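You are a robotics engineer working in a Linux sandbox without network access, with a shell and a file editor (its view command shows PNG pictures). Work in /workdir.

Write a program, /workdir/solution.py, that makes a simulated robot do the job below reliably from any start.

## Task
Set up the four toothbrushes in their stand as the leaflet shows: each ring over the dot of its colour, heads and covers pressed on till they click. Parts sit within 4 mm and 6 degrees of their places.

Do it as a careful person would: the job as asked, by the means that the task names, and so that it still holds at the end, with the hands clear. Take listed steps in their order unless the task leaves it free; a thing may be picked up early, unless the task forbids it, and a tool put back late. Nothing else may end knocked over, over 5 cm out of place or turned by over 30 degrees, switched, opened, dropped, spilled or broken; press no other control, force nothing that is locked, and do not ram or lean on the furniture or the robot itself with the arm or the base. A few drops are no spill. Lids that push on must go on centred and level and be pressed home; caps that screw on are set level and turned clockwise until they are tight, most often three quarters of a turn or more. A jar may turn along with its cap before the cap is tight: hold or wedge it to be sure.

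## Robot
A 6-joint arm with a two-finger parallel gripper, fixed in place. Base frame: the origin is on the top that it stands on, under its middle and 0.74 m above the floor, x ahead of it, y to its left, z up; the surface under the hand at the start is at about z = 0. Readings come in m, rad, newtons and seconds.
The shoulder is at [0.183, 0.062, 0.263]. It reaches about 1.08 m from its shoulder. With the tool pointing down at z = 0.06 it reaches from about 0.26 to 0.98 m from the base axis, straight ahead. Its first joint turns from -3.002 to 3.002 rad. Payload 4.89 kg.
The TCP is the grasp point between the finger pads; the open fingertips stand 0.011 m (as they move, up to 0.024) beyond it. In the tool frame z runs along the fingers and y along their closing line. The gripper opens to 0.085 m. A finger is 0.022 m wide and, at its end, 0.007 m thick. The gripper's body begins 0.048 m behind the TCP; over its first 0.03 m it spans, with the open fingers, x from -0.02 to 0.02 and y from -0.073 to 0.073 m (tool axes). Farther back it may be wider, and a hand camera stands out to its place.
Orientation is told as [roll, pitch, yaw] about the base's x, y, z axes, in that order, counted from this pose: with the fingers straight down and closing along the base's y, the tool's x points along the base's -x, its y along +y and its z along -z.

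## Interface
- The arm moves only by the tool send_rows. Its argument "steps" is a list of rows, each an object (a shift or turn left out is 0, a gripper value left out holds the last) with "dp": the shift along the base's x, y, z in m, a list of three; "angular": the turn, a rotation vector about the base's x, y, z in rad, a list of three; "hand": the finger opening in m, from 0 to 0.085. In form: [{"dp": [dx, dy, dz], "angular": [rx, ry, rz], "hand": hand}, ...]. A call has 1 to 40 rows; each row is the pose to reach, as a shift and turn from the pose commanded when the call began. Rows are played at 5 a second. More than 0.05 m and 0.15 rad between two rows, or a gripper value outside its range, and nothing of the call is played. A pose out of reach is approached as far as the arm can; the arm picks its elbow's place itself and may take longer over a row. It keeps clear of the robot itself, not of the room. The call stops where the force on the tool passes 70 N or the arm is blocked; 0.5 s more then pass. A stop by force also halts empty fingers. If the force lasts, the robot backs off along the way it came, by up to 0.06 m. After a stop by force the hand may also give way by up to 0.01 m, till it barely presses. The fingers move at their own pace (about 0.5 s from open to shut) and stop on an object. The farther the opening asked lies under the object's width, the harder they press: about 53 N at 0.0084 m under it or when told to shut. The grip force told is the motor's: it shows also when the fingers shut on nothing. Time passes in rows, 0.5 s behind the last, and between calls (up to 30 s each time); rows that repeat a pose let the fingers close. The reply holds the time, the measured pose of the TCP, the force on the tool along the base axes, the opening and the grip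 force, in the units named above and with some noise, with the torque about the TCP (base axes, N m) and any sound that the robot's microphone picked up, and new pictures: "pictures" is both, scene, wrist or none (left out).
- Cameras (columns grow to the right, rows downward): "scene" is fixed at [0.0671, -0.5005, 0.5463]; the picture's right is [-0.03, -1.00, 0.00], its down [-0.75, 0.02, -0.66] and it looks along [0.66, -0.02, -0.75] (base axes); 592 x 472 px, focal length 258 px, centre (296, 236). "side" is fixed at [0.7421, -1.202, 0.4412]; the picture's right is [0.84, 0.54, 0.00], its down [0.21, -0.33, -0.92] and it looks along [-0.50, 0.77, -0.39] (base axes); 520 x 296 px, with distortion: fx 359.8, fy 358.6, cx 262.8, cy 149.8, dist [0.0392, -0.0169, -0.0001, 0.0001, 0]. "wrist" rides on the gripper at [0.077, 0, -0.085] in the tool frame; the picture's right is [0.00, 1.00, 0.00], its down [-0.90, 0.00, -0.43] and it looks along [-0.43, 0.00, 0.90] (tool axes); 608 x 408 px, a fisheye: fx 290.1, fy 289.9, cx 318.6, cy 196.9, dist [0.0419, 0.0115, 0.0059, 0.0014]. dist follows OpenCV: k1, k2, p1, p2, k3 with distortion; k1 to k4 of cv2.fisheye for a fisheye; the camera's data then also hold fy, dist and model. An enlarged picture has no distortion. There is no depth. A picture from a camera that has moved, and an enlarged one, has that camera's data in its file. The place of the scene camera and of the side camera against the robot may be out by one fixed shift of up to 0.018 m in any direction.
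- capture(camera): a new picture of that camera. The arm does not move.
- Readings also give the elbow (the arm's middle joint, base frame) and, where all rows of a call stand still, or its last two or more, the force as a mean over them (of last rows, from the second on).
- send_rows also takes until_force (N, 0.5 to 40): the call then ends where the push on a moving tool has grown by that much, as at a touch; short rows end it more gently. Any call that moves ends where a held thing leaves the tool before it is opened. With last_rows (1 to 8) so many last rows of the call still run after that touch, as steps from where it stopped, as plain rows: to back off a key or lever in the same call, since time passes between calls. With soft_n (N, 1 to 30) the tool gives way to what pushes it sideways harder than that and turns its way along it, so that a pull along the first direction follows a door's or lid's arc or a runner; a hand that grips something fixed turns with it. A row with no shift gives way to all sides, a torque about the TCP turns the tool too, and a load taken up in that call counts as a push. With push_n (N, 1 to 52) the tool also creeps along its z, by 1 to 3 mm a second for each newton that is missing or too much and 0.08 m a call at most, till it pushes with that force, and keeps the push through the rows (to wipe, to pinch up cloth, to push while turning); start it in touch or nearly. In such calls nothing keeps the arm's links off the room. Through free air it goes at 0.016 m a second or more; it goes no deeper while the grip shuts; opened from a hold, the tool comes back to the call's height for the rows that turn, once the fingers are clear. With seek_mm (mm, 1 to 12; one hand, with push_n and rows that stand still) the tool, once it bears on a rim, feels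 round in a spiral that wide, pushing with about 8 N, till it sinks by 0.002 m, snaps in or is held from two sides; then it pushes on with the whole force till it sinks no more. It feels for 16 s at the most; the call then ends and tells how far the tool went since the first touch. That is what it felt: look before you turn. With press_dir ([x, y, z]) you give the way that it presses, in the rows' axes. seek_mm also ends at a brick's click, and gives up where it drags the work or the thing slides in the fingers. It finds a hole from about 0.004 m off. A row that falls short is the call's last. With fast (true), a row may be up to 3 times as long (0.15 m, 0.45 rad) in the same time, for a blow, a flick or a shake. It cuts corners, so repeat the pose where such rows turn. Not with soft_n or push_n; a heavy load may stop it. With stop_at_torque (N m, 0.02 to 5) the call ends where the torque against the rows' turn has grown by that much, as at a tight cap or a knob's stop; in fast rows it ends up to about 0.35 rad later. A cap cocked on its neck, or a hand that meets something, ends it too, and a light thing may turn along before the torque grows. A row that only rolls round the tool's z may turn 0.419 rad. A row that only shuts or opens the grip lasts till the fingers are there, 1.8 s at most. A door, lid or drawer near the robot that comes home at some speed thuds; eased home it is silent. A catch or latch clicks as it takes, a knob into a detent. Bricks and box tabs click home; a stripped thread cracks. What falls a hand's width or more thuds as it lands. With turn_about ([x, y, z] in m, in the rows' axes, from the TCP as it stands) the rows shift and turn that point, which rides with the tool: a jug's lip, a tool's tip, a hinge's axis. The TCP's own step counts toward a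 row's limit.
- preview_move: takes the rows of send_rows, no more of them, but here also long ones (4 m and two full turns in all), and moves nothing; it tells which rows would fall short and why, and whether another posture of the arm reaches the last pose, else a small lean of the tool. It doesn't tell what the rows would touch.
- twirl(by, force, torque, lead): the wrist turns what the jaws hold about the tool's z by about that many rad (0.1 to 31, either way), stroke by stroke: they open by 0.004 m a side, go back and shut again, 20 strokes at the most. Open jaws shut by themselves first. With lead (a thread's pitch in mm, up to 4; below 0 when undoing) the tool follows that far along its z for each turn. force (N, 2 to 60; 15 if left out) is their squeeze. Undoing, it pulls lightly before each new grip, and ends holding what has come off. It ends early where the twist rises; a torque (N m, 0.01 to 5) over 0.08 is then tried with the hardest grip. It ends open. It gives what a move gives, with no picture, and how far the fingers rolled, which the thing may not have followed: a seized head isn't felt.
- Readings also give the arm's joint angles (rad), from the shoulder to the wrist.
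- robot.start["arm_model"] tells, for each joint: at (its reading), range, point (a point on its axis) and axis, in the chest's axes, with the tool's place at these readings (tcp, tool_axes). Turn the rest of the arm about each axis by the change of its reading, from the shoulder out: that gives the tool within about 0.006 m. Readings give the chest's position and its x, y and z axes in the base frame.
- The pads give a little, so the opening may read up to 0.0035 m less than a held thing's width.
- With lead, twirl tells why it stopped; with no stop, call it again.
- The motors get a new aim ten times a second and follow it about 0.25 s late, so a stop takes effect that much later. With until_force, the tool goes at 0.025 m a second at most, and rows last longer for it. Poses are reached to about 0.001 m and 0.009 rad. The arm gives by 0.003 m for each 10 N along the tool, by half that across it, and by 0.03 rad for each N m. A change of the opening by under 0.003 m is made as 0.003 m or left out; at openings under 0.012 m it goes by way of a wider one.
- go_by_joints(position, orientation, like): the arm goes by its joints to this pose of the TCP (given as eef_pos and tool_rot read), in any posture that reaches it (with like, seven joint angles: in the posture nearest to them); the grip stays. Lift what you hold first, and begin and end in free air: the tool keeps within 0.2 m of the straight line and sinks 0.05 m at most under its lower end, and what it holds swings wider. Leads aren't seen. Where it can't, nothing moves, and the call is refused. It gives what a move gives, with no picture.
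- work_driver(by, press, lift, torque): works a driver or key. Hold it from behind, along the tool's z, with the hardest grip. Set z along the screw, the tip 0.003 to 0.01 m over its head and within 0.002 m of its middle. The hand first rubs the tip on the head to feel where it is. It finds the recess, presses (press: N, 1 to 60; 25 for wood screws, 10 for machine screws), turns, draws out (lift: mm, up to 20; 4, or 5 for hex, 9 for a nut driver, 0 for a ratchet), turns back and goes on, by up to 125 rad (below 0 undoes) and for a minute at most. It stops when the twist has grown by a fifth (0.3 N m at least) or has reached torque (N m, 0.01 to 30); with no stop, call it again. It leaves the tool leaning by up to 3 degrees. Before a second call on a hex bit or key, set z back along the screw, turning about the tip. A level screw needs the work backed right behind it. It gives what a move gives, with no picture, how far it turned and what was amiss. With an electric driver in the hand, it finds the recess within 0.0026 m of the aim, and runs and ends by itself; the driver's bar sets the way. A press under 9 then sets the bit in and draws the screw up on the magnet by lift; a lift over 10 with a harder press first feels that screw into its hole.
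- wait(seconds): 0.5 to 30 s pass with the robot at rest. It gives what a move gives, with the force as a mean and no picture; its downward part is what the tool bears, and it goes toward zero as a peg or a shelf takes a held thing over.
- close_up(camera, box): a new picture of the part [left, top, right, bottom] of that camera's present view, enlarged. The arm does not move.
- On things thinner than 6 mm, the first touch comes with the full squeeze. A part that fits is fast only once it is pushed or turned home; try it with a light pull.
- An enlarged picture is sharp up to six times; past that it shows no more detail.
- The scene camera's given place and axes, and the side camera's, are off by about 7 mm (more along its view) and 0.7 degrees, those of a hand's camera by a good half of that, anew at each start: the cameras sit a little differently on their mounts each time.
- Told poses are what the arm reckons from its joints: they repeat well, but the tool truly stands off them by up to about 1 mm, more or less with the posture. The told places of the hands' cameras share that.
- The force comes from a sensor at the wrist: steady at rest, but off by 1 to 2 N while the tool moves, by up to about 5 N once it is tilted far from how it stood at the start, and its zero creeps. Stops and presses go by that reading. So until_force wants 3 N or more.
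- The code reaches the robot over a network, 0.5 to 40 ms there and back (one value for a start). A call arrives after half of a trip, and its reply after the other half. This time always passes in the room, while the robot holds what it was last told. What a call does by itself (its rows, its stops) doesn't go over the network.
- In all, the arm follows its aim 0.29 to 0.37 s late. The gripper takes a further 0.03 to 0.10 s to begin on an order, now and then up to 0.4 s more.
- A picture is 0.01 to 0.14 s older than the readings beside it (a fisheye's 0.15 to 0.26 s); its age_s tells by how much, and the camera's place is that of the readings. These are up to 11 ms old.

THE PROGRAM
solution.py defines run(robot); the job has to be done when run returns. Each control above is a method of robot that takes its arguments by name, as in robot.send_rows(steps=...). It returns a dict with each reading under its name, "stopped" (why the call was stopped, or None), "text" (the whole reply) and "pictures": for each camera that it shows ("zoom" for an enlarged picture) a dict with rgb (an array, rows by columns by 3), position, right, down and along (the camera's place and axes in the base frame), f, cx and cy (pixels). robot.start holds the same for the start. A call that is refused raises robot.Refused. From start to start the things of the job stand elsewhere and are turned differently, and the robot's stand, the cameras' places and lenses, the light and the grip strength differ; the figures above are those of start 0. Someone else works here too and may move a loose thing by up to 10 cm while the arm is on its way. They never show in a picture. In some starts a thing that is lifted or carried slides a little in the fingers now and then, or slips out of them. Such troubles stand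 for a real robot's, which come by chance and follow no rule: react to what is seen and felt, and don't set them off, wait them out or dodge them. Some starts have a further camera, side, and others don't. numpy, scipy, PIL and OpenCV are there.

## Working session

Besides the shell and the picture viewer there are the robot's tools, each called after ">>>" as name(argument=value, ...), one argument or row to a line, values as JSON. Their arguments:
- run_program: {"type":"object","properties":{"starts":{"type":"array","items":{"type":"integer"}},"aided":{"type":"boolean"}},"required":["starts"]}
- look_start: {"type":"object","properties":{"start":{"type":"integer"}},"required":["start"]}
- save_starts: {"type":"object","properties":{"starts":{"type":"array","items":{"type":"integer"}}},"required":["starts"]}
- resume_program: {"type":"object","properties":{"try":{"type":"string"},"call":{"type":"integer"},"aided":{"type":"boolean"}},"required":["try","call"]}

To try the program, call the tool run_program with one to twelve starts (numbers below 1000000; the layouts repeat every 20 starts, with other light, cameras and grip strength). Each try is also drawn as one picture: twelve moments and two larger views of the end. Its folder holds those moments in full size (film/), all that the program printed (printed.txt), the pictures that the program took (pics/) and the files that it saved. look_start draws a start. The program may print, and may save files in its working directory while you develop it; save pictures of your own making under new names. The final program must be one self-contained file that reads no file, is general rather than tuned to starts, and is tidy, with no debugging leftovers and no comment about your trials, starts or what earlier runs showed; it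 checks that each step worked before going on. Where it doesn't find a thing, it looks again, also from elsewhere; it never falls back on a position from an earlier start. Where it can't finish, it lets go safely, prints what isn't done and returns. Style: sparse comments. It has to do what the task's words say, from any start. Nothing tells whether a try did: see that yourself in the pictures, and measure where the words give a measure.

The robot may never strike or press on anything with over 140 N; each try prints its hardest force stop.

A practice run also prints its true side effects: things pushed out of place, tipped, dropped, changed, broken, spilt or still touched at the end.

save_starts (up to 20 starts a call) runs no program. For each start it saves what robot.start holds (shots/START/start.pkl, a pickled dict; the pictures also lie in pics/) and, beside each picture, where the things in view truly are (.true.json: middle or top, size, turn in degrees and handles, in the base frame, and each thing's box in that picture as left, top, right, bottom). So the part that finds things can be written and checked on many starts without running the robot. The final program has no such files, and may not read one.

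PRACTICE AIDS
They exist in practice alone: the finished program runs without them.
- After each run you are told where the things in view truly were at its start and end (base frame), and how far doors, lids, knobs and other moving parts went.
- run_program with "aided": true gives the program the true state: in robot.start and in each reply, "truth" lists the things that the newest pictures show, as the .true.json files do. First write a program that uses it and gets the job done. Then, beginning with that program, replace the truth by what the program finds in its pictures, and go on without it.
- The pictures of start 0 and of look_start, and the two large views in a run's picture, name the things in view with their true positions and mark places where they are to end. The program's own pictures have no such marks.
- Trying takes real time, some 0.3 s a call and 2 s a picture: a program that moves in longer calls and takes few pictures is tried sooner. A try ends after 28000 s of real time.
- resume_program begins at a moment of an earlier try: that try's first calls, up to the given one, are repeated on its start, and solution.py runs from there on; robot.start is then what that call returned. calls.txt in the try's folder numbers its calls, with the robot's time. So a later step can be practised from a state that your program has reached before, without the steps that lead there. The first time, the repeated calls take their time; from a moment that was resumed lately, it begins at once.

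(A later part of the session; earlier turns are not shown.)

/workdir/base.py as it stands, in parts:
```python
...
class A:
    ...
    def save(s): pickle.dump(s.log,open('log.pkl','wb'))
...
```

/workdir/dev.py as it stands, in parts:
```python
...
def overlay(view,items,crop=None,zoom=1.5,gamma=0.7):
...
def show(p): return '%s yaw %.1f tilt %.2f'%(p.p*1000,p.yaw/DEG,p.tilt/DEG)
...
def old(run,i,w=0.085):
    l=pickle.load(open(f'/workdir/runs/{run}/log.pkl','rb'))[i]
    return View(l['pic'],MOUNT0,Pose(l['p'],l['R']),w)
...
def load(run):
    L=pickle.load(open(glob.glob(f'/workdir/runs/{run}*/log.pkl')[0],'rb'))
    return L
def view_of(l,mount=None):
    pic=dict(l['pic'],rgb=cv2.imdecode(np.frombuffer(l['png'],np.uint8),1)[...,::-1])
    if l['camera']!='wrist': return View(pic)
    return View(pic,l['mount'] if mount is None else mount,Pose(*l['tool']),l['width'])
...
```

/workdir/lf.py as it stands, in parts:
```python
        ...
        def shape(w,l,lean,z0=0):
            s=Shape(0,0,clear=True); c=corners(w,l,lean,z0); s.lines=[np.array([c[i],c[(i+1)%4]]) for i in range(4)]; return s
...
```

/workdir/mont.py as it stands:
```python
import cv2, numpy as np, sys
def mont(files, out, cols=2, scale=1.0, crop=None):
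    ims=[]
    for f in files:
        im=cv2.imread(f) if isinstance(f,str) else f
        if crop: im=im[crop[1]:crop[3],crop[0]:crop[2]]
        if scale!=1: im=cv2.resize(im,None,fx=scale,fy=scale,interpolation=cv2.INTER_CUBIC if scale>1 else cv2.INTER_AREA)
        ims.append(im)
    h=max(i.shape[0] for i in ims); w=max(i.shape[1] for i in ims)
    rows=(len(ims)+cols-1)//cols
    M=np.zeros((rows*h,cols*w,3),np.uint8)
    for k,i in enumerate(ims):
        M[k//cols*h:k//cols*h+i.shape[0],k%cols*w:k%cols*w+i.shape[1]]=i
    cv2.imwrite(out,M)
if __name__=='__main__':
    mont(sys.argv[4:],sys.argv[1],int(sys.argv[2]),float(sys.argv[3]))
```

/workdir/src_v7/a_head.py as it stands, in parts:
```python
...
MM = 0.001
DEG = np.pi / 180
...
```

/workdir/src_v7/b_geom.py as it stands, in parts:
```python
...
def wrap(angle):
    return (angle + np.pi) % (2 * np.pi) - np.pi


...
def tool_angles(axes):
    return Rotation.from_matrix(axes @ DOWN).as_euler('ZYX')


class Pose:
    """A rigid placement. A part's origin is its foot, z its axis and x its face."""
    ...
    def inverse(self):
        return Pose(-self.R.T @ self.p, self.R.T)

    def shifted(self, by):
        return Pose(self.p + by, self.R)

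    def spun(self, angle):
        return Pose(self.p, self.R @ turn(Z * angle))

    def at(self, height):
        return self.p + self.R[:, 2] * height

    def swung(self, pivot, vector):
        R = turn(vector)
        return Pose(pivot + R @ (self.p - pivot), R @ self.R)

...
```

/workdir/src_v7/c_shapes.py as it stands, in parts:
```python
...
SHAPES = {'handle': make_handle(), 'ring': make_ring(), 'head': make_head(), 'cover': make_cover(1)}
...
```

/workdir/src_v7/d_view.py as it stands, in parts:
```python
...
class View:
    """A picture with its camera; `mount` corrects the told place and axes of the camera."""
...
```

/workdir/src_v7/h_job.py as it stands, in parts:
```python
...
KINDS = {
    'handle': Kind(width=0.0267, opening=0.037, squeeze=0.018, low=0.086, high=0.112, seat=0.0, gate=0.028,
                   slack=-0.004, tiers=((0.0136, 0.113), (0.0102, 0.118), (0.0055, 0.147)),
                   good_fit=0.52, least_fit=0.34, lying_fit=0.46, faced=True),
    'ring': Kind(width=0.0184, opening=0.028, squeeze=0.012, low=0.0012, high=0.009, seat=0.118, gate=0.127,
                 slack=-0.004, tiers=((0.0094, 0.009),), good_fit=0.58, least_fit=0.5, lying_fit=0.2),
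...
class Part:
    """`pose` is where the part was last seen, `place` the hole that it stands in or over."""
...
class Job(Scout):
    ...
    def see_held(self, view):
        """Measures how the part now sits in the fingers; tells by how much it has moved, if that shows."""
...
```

View /workdir/v/a.png

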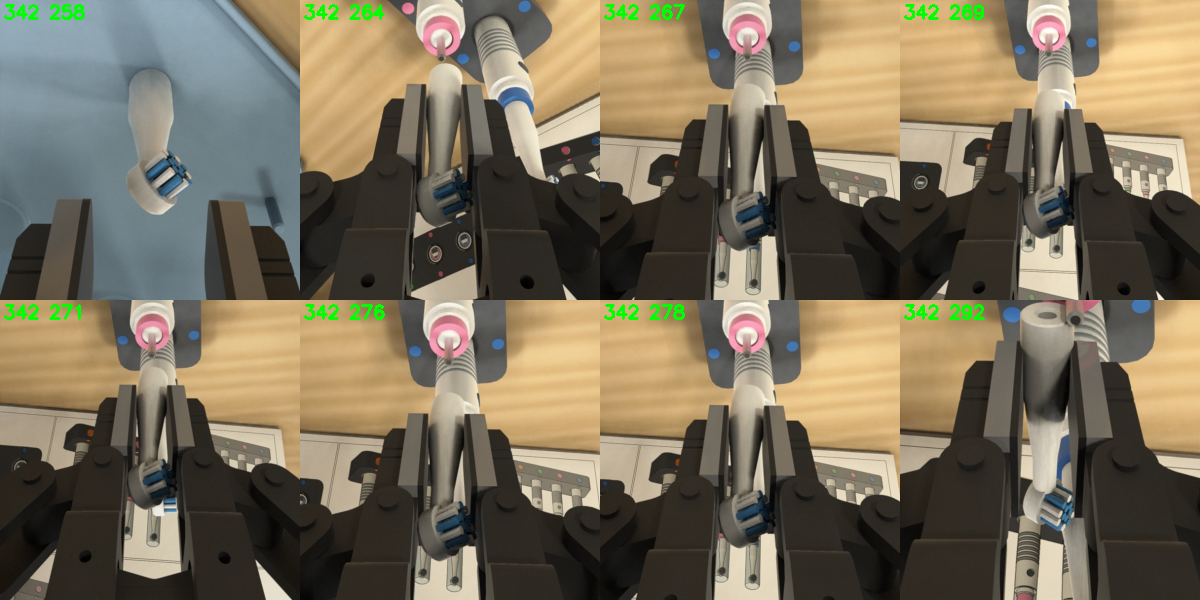

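```bash
cd /workdir && sed -n 669,740p runs/060*/trace.txt | cut -c1-200
cat > r342.py <<'E'
from dev import *
import json,types,dev
L=load('060'); mount=L[-1]['mount']; l=[x for x in L if x['camera']=='wrist'][5]
v=view_of(l); eye=v.tool.inverse()@v.told
def pic(i,w=0.013,run='059_start342'):
    f=glob.glob(f'runs/{run}/pics/{i:03d}_*.png')[0]; p=json.load(open(f[:-3]+'json')); p['rgb']=cv2.imread(f)[...,::-1]
    v=View(p); return View(p,mount,v.told@eye.inverse(),w)
if __name__=='__main__':
  for i in (258,264,267,269,271,276,278,292):
    v=pic(i); print(i,v.tool.p*1000,tool_angles(v.tool.R)/DEG)
E
python3 r342.py; sed -n 60,95p src/g_find.py
```

```text
223    > fit_on head 1
223     > pick head
223      > plan_grip head
223       = grip [ 0.   0.  32.5] [-135.    0.    0.]
224      . 17 rows [ 371.6 -180.8  108.5] F [0.3 0.2 0.1] w 23.5  
224      > confirm head
224       > locate head
225        picture 55
225        fit head [ 372.7 -179.3    4.4] yaw -0.1 tilt 0.3 share 0.72 | err [-1.3  0.6  0.1] yaw -0.1 (tilt 0)
225        fit head [ 372.7 -179.3    4.4] yaw -0.1 tilt 0.3 share 0.72 | err [-1.3  0.6  0.1] yaw -0.1 (tilt 0)
225        fit head [ 372.7 -179.3    4.4] yaw -0.1 tilt 0.3 share 0.72 | err [-1.3  0.6  0.1] yaw -0.1 (tilt 0)
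225        = True
225      > grasp head
226       . 1 rows [ 373.2 -180.4  108.5] F [ 0.1 -0.1 -0.4] w 23.5  
227       . 16 rows [ 372.5 -178.6   36.9] F [ 0.1  0.2 -0.4] w 23.5  
228       . 3 rows [ 372.4 -178.6   37. ] F [-0.1  0.3  0.1] w 12.9  
228     > put head 1
229      . 6 rows [ 372.7 -178.7  108.4] F [ 0.   0.2 -1. ] w 12.9  
229      > carry head 1
229       > best_turn head
229        = 0.0000
230       . 17 rows [ 297.5 -576.2  214.5] F [ 0.4  0.2 -0.6] w 12.9  
231       picture 56
231       > see_held 
231        fit head [ 297.1 -575.8  181.6] yaw -98.7 tilt 0.6 share 0.46 | err [ 0.4 -0.  -0.6] yaw -2.7 (tilt 0)
231        fit head [ 297.  -575.7  181.4] yaw -94.6 tilt 0.4 share 0.58 | err [ 0.2  0.3 -0.9] yaw 1.4 (tilt 0)
231        fit head [ 297.1 -575.8  181.5] yaw -99.2 tilt 0.5 share 0.46 | err [ 0.3  0.  -0.7] yaw -3.2 (tilt 0)
231        = 0.0014
231       > see_target head 1 
231        fit handle [ 297.3 -576.     7.1] yaw -94.3 tilt 0.0 share 0.67 | err [-0.6  0.  -1.4] yaw -0.3 (tilt 0)
231        = [0.1 0.1 0. ]
231       = [ 297.4 -575.9  134.1] yaw -93.8 tilt 0.0
231      > enter head
232       . 3 rows [ 297.3 -576.1  189.5] F [ 0.6  0.1 -0.3] w 12.9  
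233       . 2 rows [ 297.1 -576.   189.6] F [ 0.2 -0.1 -0.1] w 12.9  
234       . 2 rows [ 297.4 -576.3  183.5] F [0.2 0.4 0.3] w 12.9  
235       . 2 rows [ 297.2 -576.3  182. ] F [-0.1  0.   2.3] w 12.9  
235       = True
235     > face head
236      picture 57
236      > see_held 
236       fit head [ 296.9 -575.8  149. ] yaw -94.5 tilt 0.7 share 0.68 | err [-0.4  0.4 -0.3] yaw 0.5 (tilt 1)
236       fit head [ 297.  -575.8  149. ] yaw -94.5 tilt 0.6 share 0.67 | err [-0.4  0.4 -0.2] yaw 0.5 (tilt 1)
236       fit head [ 296.9 -575.8  149. ] yaw -94.6 tilt 0.7 share 0.67 | err [-0.4  0.4 -0.3] yaw 0.4 (tilt 1)
236       = 0.0009
236      = True
236     > press head
237      . 2 rows [ 297.5 -576.9  180.5] F [-0.4  0.1  6.6] w 12.9  
238      . 2 rows [ 297.4 -577.1  174.7] F [-0.1  0.3  3.4] w 12.9  
239      . 2 rows [ 297.3 -577.4  173.4] F [-0.5  0.3  9.4] w 12.9  
240      . 2 rows [ 297.5 -577.3  172.5] F [-0.3  0.6 15.7] w 12.9  
241      . 2 rows [ 297.8 -577.2  167.3] F [-0.5  0.5 14.3] w 12.9 snap 
242      . 2 rows [ 297.6 -576.7  167.4] F [0.3 0.  3.6] w 12.9  
242     > release
243      . 3 rows [ 297.5 -576.8  166.6] F [ 0.4 -0.4  0.1] w 23.5  
244      . 5 rows [ 297.7 -577.4  237.2] F [ 0.1 -0.3 -0.8] w 23.5  
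244     > check_handle 1
244      > locate handle None
245       picture 58
245       fit handle [ 297.2 -576.     7.2] yaw -94.4 tilt 0.1 share 0.80 | err [-0.8  0.  -1.3] yaw -0.4 (tilt 0)
245       button -94.1 err -0.1
245       = True
245     > confirm head
245      > locate head
246       picture 59
246       fit head [ 297.5 -575.9  134.8] yaw -95.0 tilt 0.4 share 0.76 | err [-0.7  0.9 -0.5] yaw 0.0 (tilt 1)
246       fit head [ 297.5 -575.9  134.8] yaw -95.0 tilt 0.4 share 0.76 | err [-0.7  0.9 -0.5] yaw 0.0 (tilt 1)
246       fit head [ 297.5 -575.9  134.8] yaw -95.0 tilt 0.4 share 0.76 | err [-0.7  0.9 -0.5] yaw 0.0 (tilt 1)
246       = True
246   > install handle 2
246   > install greenring 2
246   > install head 2
258 [ 373.52 -178.24  107.9 ] [-134.77   -0.37    0.02]
264 [ 297.25 -576.88  215.39] [131.13   0.49   0.74]
267 [ 295.78 -575.35  224.59] [169.61  -2.95  -0.26]
269 [ 293.61 -575.35  227.93] [169.08  -5.59  -0.28]
271 [ 297.54 -577.05  212.12] [170.63  -5.57  -0.79]
276 [ 294.58 -575.5   219.08] [169.66  -5.89  -0.71]
278 [ 294.1  -575.13  224.5 ] [169.63  -2.95  -0.01]
292 [ 291.71 -569.81  170.38] [169.55  -3.13  -1.64]
             for depth in np.arange(-24, 25, 8) * MM]
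    pose, _ = search(STAND, poses, lattice(reach, 2 * MM), [view], 1.2 * MM)
    return refine(STAND, pose, [view], (0.02, 0.02, 0.02, 0.05, 0.05, 0.1))


def likely_spins(shape, pose, views, swing):
    """A head's pose spun within the swing to where its bristles fit best and, as tufts look alike, to either side."""
    if shape is not SHAPES['head']:
        return [pose]
    poses = [pose.spun(a) for a in lattice(swing, 4 * DEG, [(1,)])[:, 0]]
    best, _ = search(shape, poses, lattice(MM, 0.5 * MM, pose.R.T[:2]), views, 0.3 * MM)
    return [best.spun(a * DEG) for a in (0, 5, -5)]


def fit_lying(shape, guess, views, others):
    """Fits a lying part to two views, either end first. Returns the pose and the share that fits."""
    rough, half, fits = STEM if shape is SHAPES['head'] else shape, shape.length / 2, []
    for start in (guess, guess.swung(guess.at(half), Z * np.pi)):
        along = start.R[:, 2]
        shifts = combine(lattice(0.3 * shape.length + 0.004, 1.5 * MM, [along]),
                         lattice(0.012, MM, [np.cross(Z, along)]))
        pose, _ = search(rough, [start.swung(start.at(half), Z * a) for a in np.arange(-10, 11, 1.25) * DEG],
                         shifts, views[:1], 0.7 * MM, others)
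        ray = unit(views[0].pose.p - pose.at(half))
        pitch = unit(np.cross(ray, pose.R[:, 2]))
        shifts = combine(np.arange(-8, 30)[:, None] * MM * ray, lattice(6 * MM, MM, [pose.R[:, 2]]))
        pose, _ = search(rough, [pose.swung(pose.at(half), pitch * a) for a in np.arange(-30, 31, 1.5) * DEG],
                         shifts, views, 0.6 * MM, others)
        spread = (0.01, 0.01, 0.01, 0.1, 0.1, 1e-4)
        pose, _ = refine(rough, pose, views, spread, frame=pose.R, others=others)
        shifts = combine(lattice(1.2 * MM, 0.4 * MM, pose.R.T[:2]), lattice(4 * MM, 0.4 * MM, pose.R.T[2:]))
        fits.append(search(shape, likely_spins(shape, pose, views, np.pi), shifts, views, 0.3 * MM, others))
    pose, _ = best_fit(fits)
    return refine(shape, pose, views, spread, frame=pose.R, others=others)
```

```bash
cd /workdir && cat > r342b.py <<'E'
from r342 import *
import dev
inh=[x for x in L if x['held'] and x['held'][0]=='head' and x['n']==231][0]['held']
j=Job.__new__(Job); j.held=Part('head',None); j.in_hand=Pose(*inh[1:])
ims=[]
for i in (264,267,269,271,276,278):
    v=pic(i); j.arm=types.SimpleNamespace(tool=v.tool); old=dev.refine
    def r(*a,**k):
        o=old(*a,**k); h=v.tool.inverse()@o[0]; print('   ',show(o[0]),'%.2f'%o[1],h.p*1000); return o
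    dev.refine=r; print(i,'before',show(v.tool@j.in_hand)); m=j.see_held(v); dev.refine=old
    print(i,m,show(v.tool@j.in_hand))
    ims.append(overlay(v,[(SHAPES['head'],v.tool@j.in_hand)],500))
mont(ims,'v/a.png',3)
E
python3 r342b.py
```

```text
264 before [ 297.01 -577.24  182.79] yaw -93.8 tilt 0.87
    [ 297.99 -578.74  182.22] yaw -133.0 tilt 0.71 0.31 [ 1.6   0.24 33.18]
    [ 298.05 -578.84  182.39] yaw -132.3 tilt 0.68 0.36 [ 1.72  0.26 33.02]
    [ 297.99 -578.77  182.25] yaw -133.2 tilt 0.73 0.31 [ 1.63  0.26 33.16]
    [ 297.71 -579.21  175.37] yaw -132.4 tilt 1.09 0.46 [ 1.71  0.67 40.04]
    [ 297.56 -579.06  174.99] yaw -131.6 tilt 1.01 0.47 [ 1.5   0.68 40.42]
    [ 297.62 -579.13  175.16] yaw -141.6 tilt 1.05 0.40 [ 1.59  0.68 40.25]
    [ 298.58 -580.13  177.34] yaw -131.1 tilt 3.88 0.45 [ 3.    0.64 38.08]
    [ 298.37 -579.9   176.79] yaw -130.0 tilt 3.69 0.43 [ 2.67  0.65 38.64]
    [ 298.28 -579.77  176.5 ] yaw -135.6 tilt 3.86 0.40 [ 2.52  0.62 38.92]
    [ 297.21 -578.68  174.3 ] yaw -133.9 tilt 2.38 0.45 [ 0.98  0.69 41.11]
    [ 297.3  -578.78  174.57] yaw -129.2 tilt 2.55 0.41 [ 1.12  0.68 40.84]
    [ 297.35 -578.84  174.73] yaw -134.2 tilt 2.64 0.42 [ 1.2   0.69 40.68]
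    [ 297.75 -579.25  174.66] yaw -140.0 tilt 7.95 0.39 [ 1.76  0.66 40.75]
    [ 297.87 -579.38  175.  ] yaw -136.4 tilt 7.84 0.41 [ 1.94  0.65 40.41]
    [ 297.7  -579.21  174.55] yaw -144.4 tilt 7.90 0.36 [ 1.7   0.67 40.86]
    [ 297.43 -578.89  175.22] yaw -132.5 tilt 5.96 0.48 [ 1.29  0.66 40.19]
    [ 297.41 -578.86  175.19] yaw -128.3 tilt 6.46 0.43 [ 1.25  0.66 40.22]
    [ 297.34 -578.83  175.03] yaw -134.0 tilt 6.15 0.47 [ 1.18  0.69 40.38]
    [ 297.9  -579.38  174.54] yaw -125.1 tilt 12.48 0.42 [ 1.96  0.63 40.87]
    [ 297.93 -579.42  174.64] yaw -120.1 tilt 12.39 0.41 [ 2.01  0.63 40.78]
    [ 297.77 -579.28  174.22] yaw -130.2 tilt 12.36 0.42 [ 1.8   0.66 41.19]
    [ 297.42 -576.8   176.54] yaw -140.2 tilt 11.59 0.31 [-0.28 -0.69 38.85]
    [ 297.07 -576.84  176.91] yaw -130.8 tilt 11.56 0.37 [-0.48 -0.39 38.47]
    [ 296.8  -576.82  177.69] yaw -141.3 tilt 11.89 0.32 [-0.66 -0.19 37.7 ]
264 0.028238581592489247 [ 297.43 -578.89  175.22] yaw -132.5 tilt 5.96
267 before [ 294.93 -575.68  184.39] yaw -94.0 tilt 9.31
    [ 294.81 -575.69  184.3 ] yaw -129.6 tilt 9.64 0.41 [ 1.19  0.7  40.28]
    [ 294.9  -575.7   184.44] yaw -125.8 tilt 9.41 0.39 [ 1.27  0.69 40.14]
    [ 294.83 -575.7   184.33] yaw -129.8 tilt 9.67 0.41 [ 1.2   0.7  40.25]
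    [ 292.23 -575.26  171.35] yaw -103.5 tilt 9.23 0.33 [-0.77  0.79 53.35]
    [ 292.17 -575.24  170.83] yaw -93.9 tilt 9.39 0.29 [-0.8   0.79 53.87]
    [ 292.42 -575.36  170.43] yaw -105.5 tilt 9.67 0.31 [-0.51  0.87 54.26]
    [ 295.82 -576.05  176.04] yaw -93.0 tilt 6.65 0.30 [ 2.67  0.9  48.48]
    [ 295.92 -576.04  176.18] yaw -90.8 tilt 6.67 0.26 [ 2.75  0.88 48.33]
    [ 296.08 -576.07  176.55] yaw -96.3 tilt 6.52 0.36 [ 2.9   0.87 47.96]
    [ 289.84 -574.52  176.67] yaw -96.1 tilt 12.74 0.44 [-3.52  0.48 48.17]
    [ 289.74 -574.5   176.51] yaw -91.3 tilt 12.28 0.40 [-3.61  0.47 48.33]
    [ 290.19 -574.61  177.24] yaw -98.9 tilt 12.13 0.44 [-3.19  0.5  47.58]
    [ 296.55 -576.33  176.59] yaw -134.8 tilt 2.59 0.24 [ 3.4   1.05 47.89]
    [ 297.09 -576.78  176.91] yaw -129.8 tilt 2.48 0.28 [ 4.    1.39 47.54]
    [ 296.62 -576.07  177.01] yaw -138.1 tilt 2.61 0.34 [ 3.4   0.77 47.47]
    [ 289.82 -574.5   176.9 ] yaw -99.3 tilt 16.00 0.40 [-3.55  0.46 47.94]
    [ 289.86 -574.53  176.91] yaw -94.8 tilt 16.01 0.37 [-3.51  0.48 47.93]
    [ 289.89 -574.61  176.99] yaw -102.9 tilt 16.14 0.37 [-3.47  0.55 47.84]
    [ 300.11 -577.83  183.04] yaw -95.7 tilt 2.54 0.28 [ 6.84  1.84 41.25]
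    [ 299.71 -577.73  183.33] yaw -91.5 tilt 2.54 0.29 [ 6.41  1.82 40.98]
    [ 299.99 -577.8   182.83] yaw -100.5 tilt 2.80 0.28 [ 6.73  1.85 41.47]
    [ 289.25 -574.27  176.25] yaw -99.8 tilt 20.82 0.36 [-4.12  0.34 48.62]
    [ 289.6  -574.14  176.99] yaw -99.6 tilt 21.18 0.38 [-3.83  0.15 47.86]
    [ 289.67 -574.42  176.88] yaw -106.2 tilt 21.08 0.27 [-3.71  0.4  47.97]
267 0.011392869874828003 [ 289.84 -574.52  176.67] yaw -96.1 tilt 12.74
269 before [ 285.52 -574.04  180.33] yaw -96.6 tilt 15.38
    [ 285.1  -574.18  179.54] yaw -96.3 tilt 15.24 0.44 [-3.82  0.7  49.  ]
    [ 285.49 -574.2   180.24] yaw -90.0 tilt 15.04 0.32 [-3.51  0.64 48.26]
    [ 285.29 -574.21  179.81] yaw -96.3 tilt 15.08 0.43 [-3.66  0.69 48.7 ]
    [ 284.53 -574.05  178.68] yaw -96.2 tilt 15.12 0.44 [-4.32  0.68 49.91]
    [ 284.67 -574.08  179.04] yaw -90.4 tilt 14.92 0.35 [-4.21  0.68 49.54]
    [ 284.54 -574.05  178.67] yaw -96.2 tilt 15.11 0.44 [-4.31  0.68 49.91]
    [ 285.68 -573.88  180.65] yaw -102.7 tilt 12.42 0.33 [-3.42  0.28 47.84]
    [ 285.71 -573.89  180.62] yaw -102.7 tilt 12.37 0.34 [-3.39  0.29 47.87]
    [ 285.92 -573.33  181.17] yaw -103.1 tilt 12.26 0.26 [-3.34 -0.31 47.31]
    [ 281.48 -573.46  174.48] yaw -103.6 tilt 18.54 0.48 [-7.    0.7  54.39]
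    [ 281.96 -573.48  175.31] yaw -96.6 tilt 18.38 0.44 [-6.61  0.62 53.51]
    [ 281.65 -573.47  174.72] yaw -106.2 tilt 18.70 0.40 [-6.86  0.68 54.13]
    [ 289.69 -574.71  171.12] yaw -104.1 tilt 8.53 0.24 [ 1.58  0.38 56.93]
    [ 289.84 -574.74  171.45] yaw -102.0 tilt 8.63 0.25 [ 1.7   0.38 56.58]
    [ 290.27 -575.05  171.26] yaw -113.4 tilt 8.35 0.14 [ 2.2   0.61 56.73]
    [ 280.76 -573.35  173.58] yaw -99.2 tilt 21.97 0.49 [-7.64  0.73 55.35]
    [ 280.41 -573.21  173.15] yaw -96.5 tilt 22.45 0.39 [-7.97  0.66 55.82]
    [ 280.93 -573.3   173.92] yaw -105.4 tilt 22.14 0.39 [-7.51  0.64 55.  ]
    [ 293.92 -577.16  172.86] yaw -120.1 tilt 3.32 0.30 [ 6.01  1.98 54.74]
    [ 294.22 -577.37  173.3 ] yaw -118.9 tilt 3.56 0.30 [ 6.29  2.12 54.27]
    [ 294.43 -577.32  173.42] yaw -124.3 tilt 3.38 0.31 [ 6.48  2.04 54.12]
    [ 282.61 -572.32  188.2 ] yaw -105.1 tilt 27.28 0.29 [-7.45 -0.7  40.65]
    [ 282.97 -572.56  188.5 ] yaw -98.1 tilt 27.08 0.32 [-7.08 -0.53 40.31]
    [ 282.93 -572.39  188.53] yaw -109.8 tilt 27.59 0.25 [-7.16 -0.69 40.29]
269 0.012042603350321422 [ 280.76 -573.35  173.58] yaw -99.2 tilt 21.97
271 before [ 284.73 -574.91  157.77] yaw -97.7 tilt 21.95
    [ 284.91 -574.84  158.28] yaw -100.3 tilt 21.85 0.47 [-7.53  0.63 54.82]
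    [ 284.91 -574.87  158.28] yaw -96.4 tilt 21.71 0.40 [-7.53  0.66 54.83]
    [ 284.86 -574.83  158.21] yaw -100.3 tilt 21.76 0.48 [-7.57  0.63 54.9 ]
    [ 288.34 -576.16  163.42] yaw -99.2 tilt 21.93 0.39 [-4.45  1.3  49.35]
    [ 288.38 -576.17  163.47] yaw -99.4 tilt 21.99 0.39 [-4.41  1.3  49.3 ]
    [ 288.3  -576.14  163.34] yaw -99.3 tilt 21.93 0.40 [-4.48  1.29 49.43]
    [ 288.59 -575.36  163.42] yaw -106.1 tilt 18.90 0.33 [-4.33  0.47 49.35]
    [ 288.44 -575.34  163.19] yaw -98.0 tilt 18.75 0.39 [-4.46  0.48 49.6 ]
    [ 288.69 -575.36  163.56] yaw -106.2 tilt 18.91 0.37 [-4.25  0.45 49.2 ]
    [ 280.07 -574.37  151.56] yaw -101.0 tilt 24.90 0.37 [-11.71   1.05  61.98]
    [ 279.97 -573.97  151.18] yaw -101.1 tilt 25.58 0.39 [-11.84   0.68  62.38]
    [ 280.11 -574.38  151.6 ] yaw -101.1 tilt 24.71 0.36 [-11.67   1.06  61.93]
    [ 290.58 -576.21  158.59] yaw -98.9 tilt 15.02 0.37 [-1.77  1.04 53.95]
    [ 290.53 -576.21  158.45] yaw -98.7 tilt 14.97 0.37 [-1.81  1.05 54.09]
    [ 290.38 -576.09  158.33] yaw -103.8 tilt 15.16 0.34 [-1.96  0.97 54.22]
    [ 279.87 -574.17  151.35] yaw -100.8 tilt 29.08 0.39 [-11.92   0.89  62.21]
    [ 279.79 -574.26  151.09] yaw -94.6 tilt 28.82 0.36 [-11.96   1.    62.47]
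    [ 279.72 -574.24  151.08] yaw -103.2 tilt 29.02 0.37 [-12.03   0.99  62.5 ]
    [ 294.03 -576.81  157.84] yaw -101.8 tilt 9.82 0.35 [ 1.79  1.08 54.35]
    [ 294.22 -576.92  158.12] yaw -98.0 tilt 9.77 0.36 [ 1.96  1.15 54.05]
    [ 294.1  -576.95  157.92] yaw -109.2 tilt 10.03 0.33 [ 1.87  1.21 54.26]
    [ 278.7  -574.48  168.34] yaw -99.4 tilt 33.75 0.32 [-14.66   1.16  45.41]
    [ 278.75 -574.33  168.64] yaw -98.7 tilt 33.54 0.28 [-14.66   1.    45.1 ]
    [ 278.81 -574.4   168.32] yaw -106.0 tilt 34.10 0.30 [-14.56   1.06  45.42]
271 0.0018575737094364087 [ 284.86 -574.83  158.21] yaw -100.3 tilt 21.76
276 before [ 281.63 -573.09  165.24] yaw -101.2 tilt 22.08
    [ 282.1  -573.26  165.78] yaw -99.7 tilt 21.86 0.45 [-7.14  0.71 54.32]
    [ 282.03 -573.25  165.7 ] yaw -99.7 tilt 21.92 0.46 [-7.2  0.7 54.4]
    [ 281.72 -573.08  165.18] yaw -105.9 tilt 22.02 0.39 [-7.49  0.6  54.95]
    [ 278.3  -572.57  160.27] yaw -98.2 tilt 21.99 0.32 [-10.41   0.78  60.19]
    [ 278.34 -572.6   160.35] yaw -97.0 tilt 21.87 0.29 [-10.38   0.81  60.11]
    [ 278.82 -572.55  161.01] yaw -101.0 tilt 22.33 0.38 [-9.98  0.66 59.41]
    [ 282.15 -573.27  165.58] yaw -102.3 tilt 19.32 0.44 [-7.07  0.71 54.51]
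    [ 282.07 -573.27  165.53] yaw -100.8 tilt 19.26 0.43 [-7.14  0.72 54.57]
    [ 282.12 -573.25  165.57] yaw -102.4 tilt 19.35 0.44 [-7.09  0.7  54.52]
    [ 277.03 -572.23  158.52] yaw -102.3 tilt 25.64 0.37 [-11.54   0.7   62.07]
    [ 277.18 -572.28  158.83] yaw -95.5 tilt 25.20 0.37 [-11.42   0.72  61.75]
    [ 276.99 -572.23  158.39] yaw -102.5 tilt 25.62 0.39 [-11.56   0.7   62.2 ]
    [ 285.6  -573.88  170.38] yaw -104.9 tilt 15.40 0.36 [-4.08  0.63 49.37]
    [ 285.9  -573.9   170.88] yaw -96.9 tilt 15.17 0.38 [-3.84  0.58 48.84]
    [ 285.66 -573.82  170.33] yaw -107.1 tilt 15.25 0.33 [-4.02  0.56 49.42]
    [ 279.25 -571.58  169.98] yaw -105.1 tilt 28.87 0.27 [-10.66  -0.48  50.47]
    [ 279.4  -571.19  169.72] yaw -105.3 tilt 28.69 0.27 [-10.55  -0.89  50.72]
    [ 279.48 -571.63  170.39] yaw -107.5 tilt 28.70 0.22 [-10.47  -0.49  50.04]
    [ 287.2  -574.83  156.6 ] yaw -99.3 tilt 9.80 0.30 [-0.93  1.44 62.89]
    [ 287.1  -575.63  156.3 ] yaw -98.0 tilt 10.41 0.31 [-0.85  2.25 63.17]
    [ 287.5  -575.68  156.92] yaw -107.6 tilt 9.77 0.31 [-0.51  2.22 62.51]
    [ 274.74 -572.47  176.15] yaw -100.2 tilt 33.89 0.25 [-15.55   1.13  44.75]
    [ 274.85 -571.62  176.03] yaw -100.6 tilt 34.00 0.31 [-15.58   0.28  44.89]
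    [ 274.36 -571.8   176.08] yaw -109.7 tilt 34.16 0.26 [-16.03   0.54  44.88]
276 0.0014359183667737609 [ 282.03 -573.25  165.7 ] yaw -99.7 tilt 21.92
278 before [ 284.15 -574.02  170.55] yaw -99.7 tilt 18.99
    [ 284.34 -574.1   170.89] yaw -99.6 tilt 18.96 0.42 [-7.01  0.75 54.04]
    [ 284.44 -574.13  171.09] yaw -99.7 tilt 19.00 0.40 [-6.92  0.76 53.83]
    [ 284.14 -574.05  170.6 ] yaw -115.1 tilt 19.11 0.34 [-7.21  0.73 54.34]
    [ 288.66 -574.7   177.7 ] yaw -99.3 tilt 18.51 0.40 [-3.02  0.57 47.02]
    [ 288.73 -574.72  177.8 ] yaw -99.3 tilt 18.53 0.40 [-2.95  0.57 46.91]
    [ 288.33 -574.85  177.18] yaw -110.6 tilt 18.92 0.32 [-3.28  0.77 47.55]
    [ 285.66 -574.21  172.78] yaw -99.2 tilt 16.02 0.39 [-5.8   0.62 52.09]
    [ 285.53 -574.25  172.59] yaw -99.0 tilt 15.95 0.39 [-5.91  0.68 52.29]
    [ 285.68 -574.19  172.82] yaw -99.5 tilt 16.02 0.40 [-5.78  0.6  52.05]
    [ 279.19 -573.06  162.83] yaw -100.3 tilt 21.90 0.35 [-11.85   0.66  62.36]
    [ 279.12 -573.02  162.74] yaw -99.5 tilt 21.90 0.36 [-11.92   0.63  62.45]
    [ 280.36 -573.53  164.02] yaw -103.9 tilt 21.90 0.35 [-10.67   0.91  61.1 ]
    [ 287.69 -575.22  163.39] yaw -98.7 tilt 11.89 0.36 [-3.13  1.25 61.35]
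    [ 287.99 -575.35  163.65] yaw -96.0 tilt 12.17 0.33 [-2.83  1.32 61.08]
    [ 287.9  -575.34  163.48] yaw -105.8 tilt 12.79 0.33 [-2.91  1.33 61.25]
    [ 279.44 -573.27  163.46] yaw -102.7 tilt 26.12 0.43 [-11.59   0.82  61.72]
    [ 279.41 -573.22  163.41] yaw -102.6 tilt 26.29 0.43 [-11.63   0.78  61.77]
    [ 279.67 -573.37  163.8 ] yaw -102.7 tilt 25.89 0.41 [-11.37   0.87  61.37]
    [ 288.75 -575.36  166.69] yaw -100.7 tilt 7.10 0.37 [-2.24  1.19 58.  ]
    [ 288.83 -575.45  166.13] yaw -96.7 tilt 6.72 0.35 [-2.12  1.27 58.56]
    [ 289.03 -575.44  166.41] yaw -105.1 tilt 7.37 0.32 [-1.94  1.22 58.26]
    [ 277.52 -572.31  181.96] yaw -94.4 tilt 31.33 0.28 [-14.61   0.22  43.34]
    [ 276.21 -571.75  181.27] yaw -92.0 tilt 31.00 0.26 [-15.96  -0.1   44.11]
    [ 276.3  -571.72  181.59] yaw -101.6 tilt 31.25 0.28 [-15.89  -0.15  43.78]
278 0.012778918800256224 [ 279.41 -573.22  163.41] yaw -102.6 tilt 26.29
```

View /workdir/v/a.png

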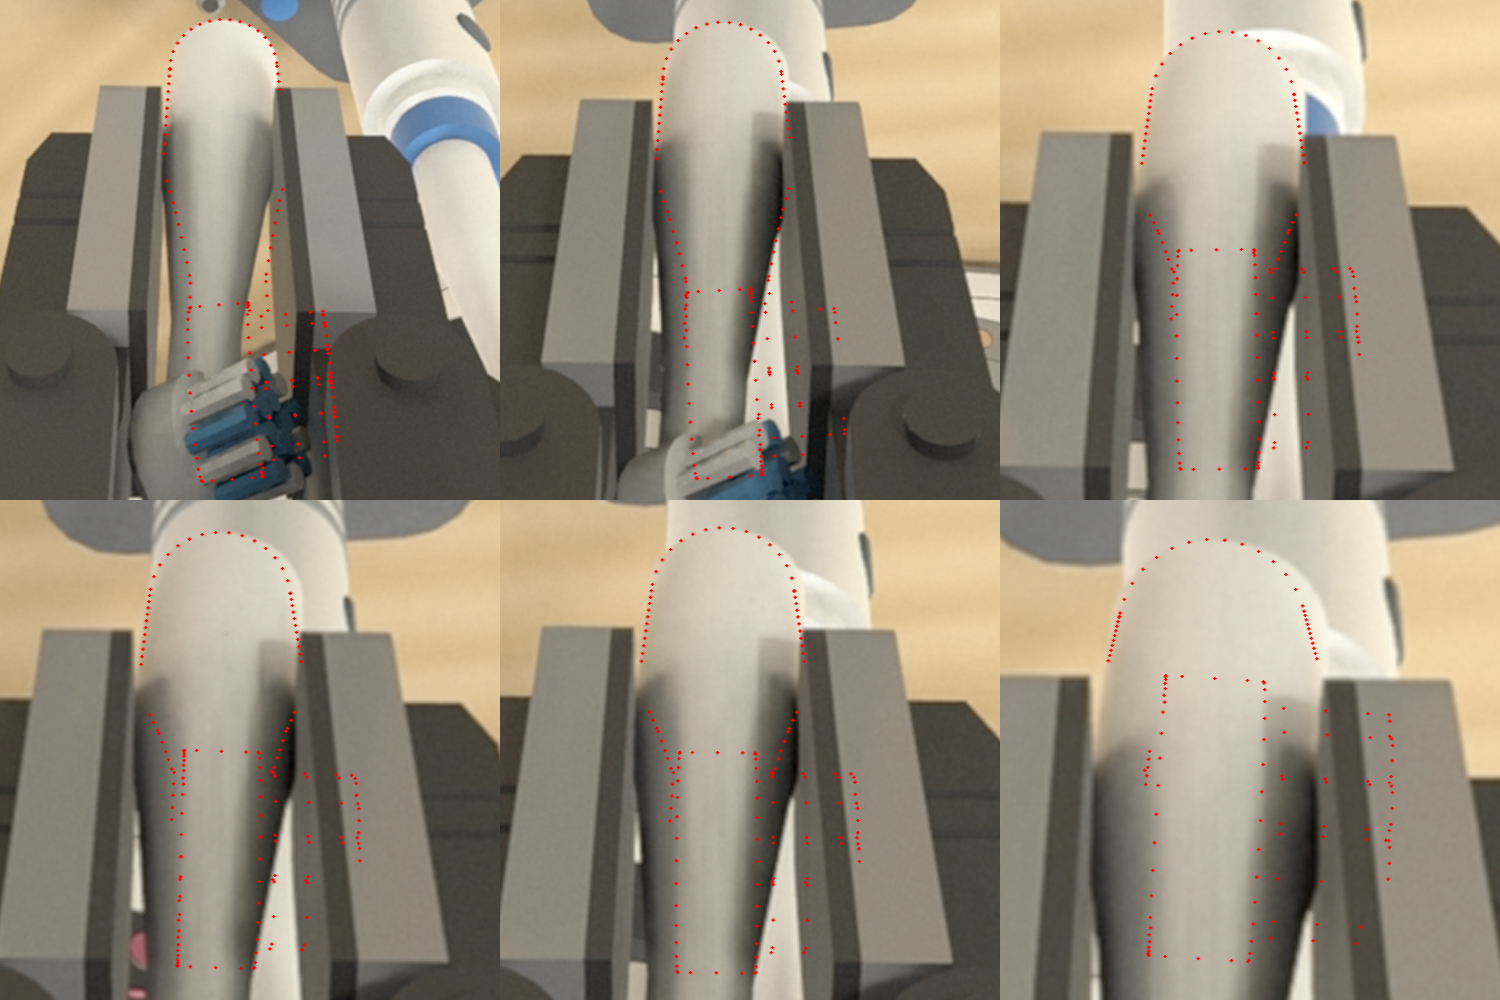

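```bash
cd /workdir && nproc && ls -d runs/*/log.pkl | wc -l && cat > hd_make.py <<'E'
from dev import *
out=[]
for f in sorted(glob.glob('runs/*/log.pkl')):
    if int(f.split('/')[1][:3])<24: continue
    try: L=pickle.load(open(f,'rb'))
    except Exception as e: continue
    for i,l in enumerate(L):
        if not isinstance(l,dict) or not l.get('held') or not l.get('truth') or l['camera']!='wrist': continue
        name=l['held'][0]
        if not any(x[0]==name for x in l['fits'][:1]): continue
        tool=Pose(*l['tool']); mid=(tool@Pose(*l['held'][1:])).at(SHAPES[name].length/2)
        T=[x for x in l['truth'] if name in x['name']]
        if not T: continue
        t=min(T,key=lambda x:np.linalg.norm(x['centre']-mid))
        if np.linalg.norm(t['centre']-mid)>0.025: continue
        out.append(dict(l,truth=t,run=f.split('/')[1],i=i))
import collections; print(collections.Counter(l['held'][0] for l in out))
pickle.dump(out,open('/tmp/held.pkl','wb'))
E
python3 hd_make.py; ls -la /tmp/held.pkl
```

```text
2
182
Counter({'handle': 1057, 'head': 877, 'ring': 489, 'cover': 326})
-rw-r--r-- 1 agent agent 400964529 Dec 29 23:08 /tmp/held.pkl
```

```bash
cd /workdir && python3 - <<'E'
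import pickle
D=pickle.load(open('/tmp/held.pkl','rb'))
for n in ('head','handle','ring','cover'): pickle.dump([l for l in D if l['held'][0]==n],open(f'/tmp/held_{n}.pkl','wb'))
E
cat > hd_eval.py <<'E'
import os; os.environ['OMP_NUM_THREADS']=os.environ['OPENBLAS_NUM_THREADS']='1'
from dev import *
import dev,sys,types,time
from multiprocessing import Pool
cv2.setNumThreads(1)
name=sys.argv[1]; tag=sys.argv[2]; mode=sys.argv[3] if sys.argv[3:] else ''; every=int(sys.argv[4]) if sys.argv[4:] else 1
D=pickle.load(open(f'/tmp/held_{name}.pkl','rb'))
old=dev.refine; shares=[]
def r(*a,**k): o=old(*a,**k); shares.append(o[1]); return o
dev.refine=r
def one(k):
    l=D[k]; v=view_of(l); j=Job.__new__(Job); j.arm=types.SimpleNamespace(tool=v.tool); j.held=Part(name,None); j.in_hand=Pose(*l['held'][1:])
    rng=np.random.default_rng(k)
    if mode:
        p=v.tool@j.in_hand
        if 's' in mode: p=p.spun(rng.choice([-1,1])*rng.uniform(8,35)*DEG)
        if 'z' in mode: p=p.shifted(p.R[:,2]*rng.uniform(0,6)*MM)
        if 't' in mode: p=p.swung(v.tool.at(0.012),v.tool.R[:,1]*rng.uniform(-10,10)*DEG)
        if 'n' in mode: p=p.shifted(rng.normal(0,0.7,3)*MM).swung(v.tool.at(0.012),rng.normal(0,0.6,3)*DEG)
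        j.in_hand=v.tool.inverse()@p
    j.taken=j.in_hand
    shares.clear(); t=time.process_time(); m=j.see_held(v); t=time.process_time()-t
    pose=v.tool@j.in_hand; x=l['truth']; e=(pose.at(j.held.shape.length/2)-x['centre'])*1000
    return [k,*e,wrap(pose.yaw+np.pi/2-x['yaw']*DEG)/DEG,pose.tilt/DEG,x['tilt'],max(shares),len(shares),-1 if m is None else m*1000,t]
with Pool(2) as p: R=np.array(p.map(one,range(0,len(D),every),8))
np.save(f'/tmp/hd_{name}_{tag}_{mode}.npy',R)
bad=(np.linalg.norm(R[:,1:4],axis=1)>3.5)|(np.abs(R[:,5]-R[:,6])>3)|((np.abs(R[:,4])>7)&KINDS[name].faced)
print(tag,mode,len(R),'bad',bad.sum(),'unseen',(R[:,9]<0).sum(),'share q',np.quantile(R[:,7],[.01,.05,.25,.5]),'yaw |.| q',np.quantile(np.abs(R[:,4]),[.5,.9,.99]),'time',R[:,10].mean())
for row in R[bad][:14]: print(D[int(row[0])]['run'],D[int(row[0])]['i'],row)
E
time python3 hd_eval.py head old
```

```text
old  877 bad 24 unseen 0 share q [0.47 0.55 0.61 0.64] yaw |.| q [ 0.33  0.81 81.59] time 0.41892737537058133
031_start18 128 [ 204.     -1.2    -1.76   -1.05 -179.15    0.49    1.      0.58    3.      6.5     0.37]
031_start4 135 [ 222.      0.62   -0.27   -0.55 -179.56    1.21    1.      0.54    3.      4.9     0.35]
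031_start4 161 [225.    -0.38  -1.61   0.81  10.4    0.56   1.     0.74   3.     2.56   0.31]
042_start52 60 [422.    -1.47   0.6    1.19 -40.78   1.27   0.     0.55   3.    22.97   0.34]
053_start10 79 [ 629.     -1.49    0.31   -0.75 -178.63    0.33    0.      0.52   24.      2.37    2.46]
053_start10 111 [634.     2.4   -1.2   -8.05  67.84   3.03   5.     0.47  24.    29.95   2.55]
053_start16 87 [645.    -0.89   5.33   2.34 -26.    12.23   2.     0.54  21.    17.21   2.17]
053_start16 88 [646.    -4.1    7.51   3.04 -27.51   7.26  12.     0.45  24.     4.57   2.25]
053_start16 89 [647.    -3.6    7.22   3.01 -28.92   0.42  19.     0.44  24.     1.09   2.15]
053_start16 90 [648.    -3.54   6.81   3.28 -28.79   0.36  19.     0.44  24.     0.26   2.33]
053_start16 91 [649.    -4.75   8.97   2.1  -31.48   2.98  20.     0.47  24.     3.     2.32]
053_start16 92 [650.    -5.07   9.42   3.5  -31.48   0.19  23.     0.45  24.     0.33   2.14]
053_start16 96 [651.     7.22  -0.41  -4.83   6.69   7.03  12.     0.47  24.    26.99   2.09]
054_start10 92 [ 682.     -1.54    0.3    -0.46 -177.58    0.92    0.      0.55    3.      6.64    0.36]
real	3m10.198s
user	6m5.913s
sys	0m8.527s
```

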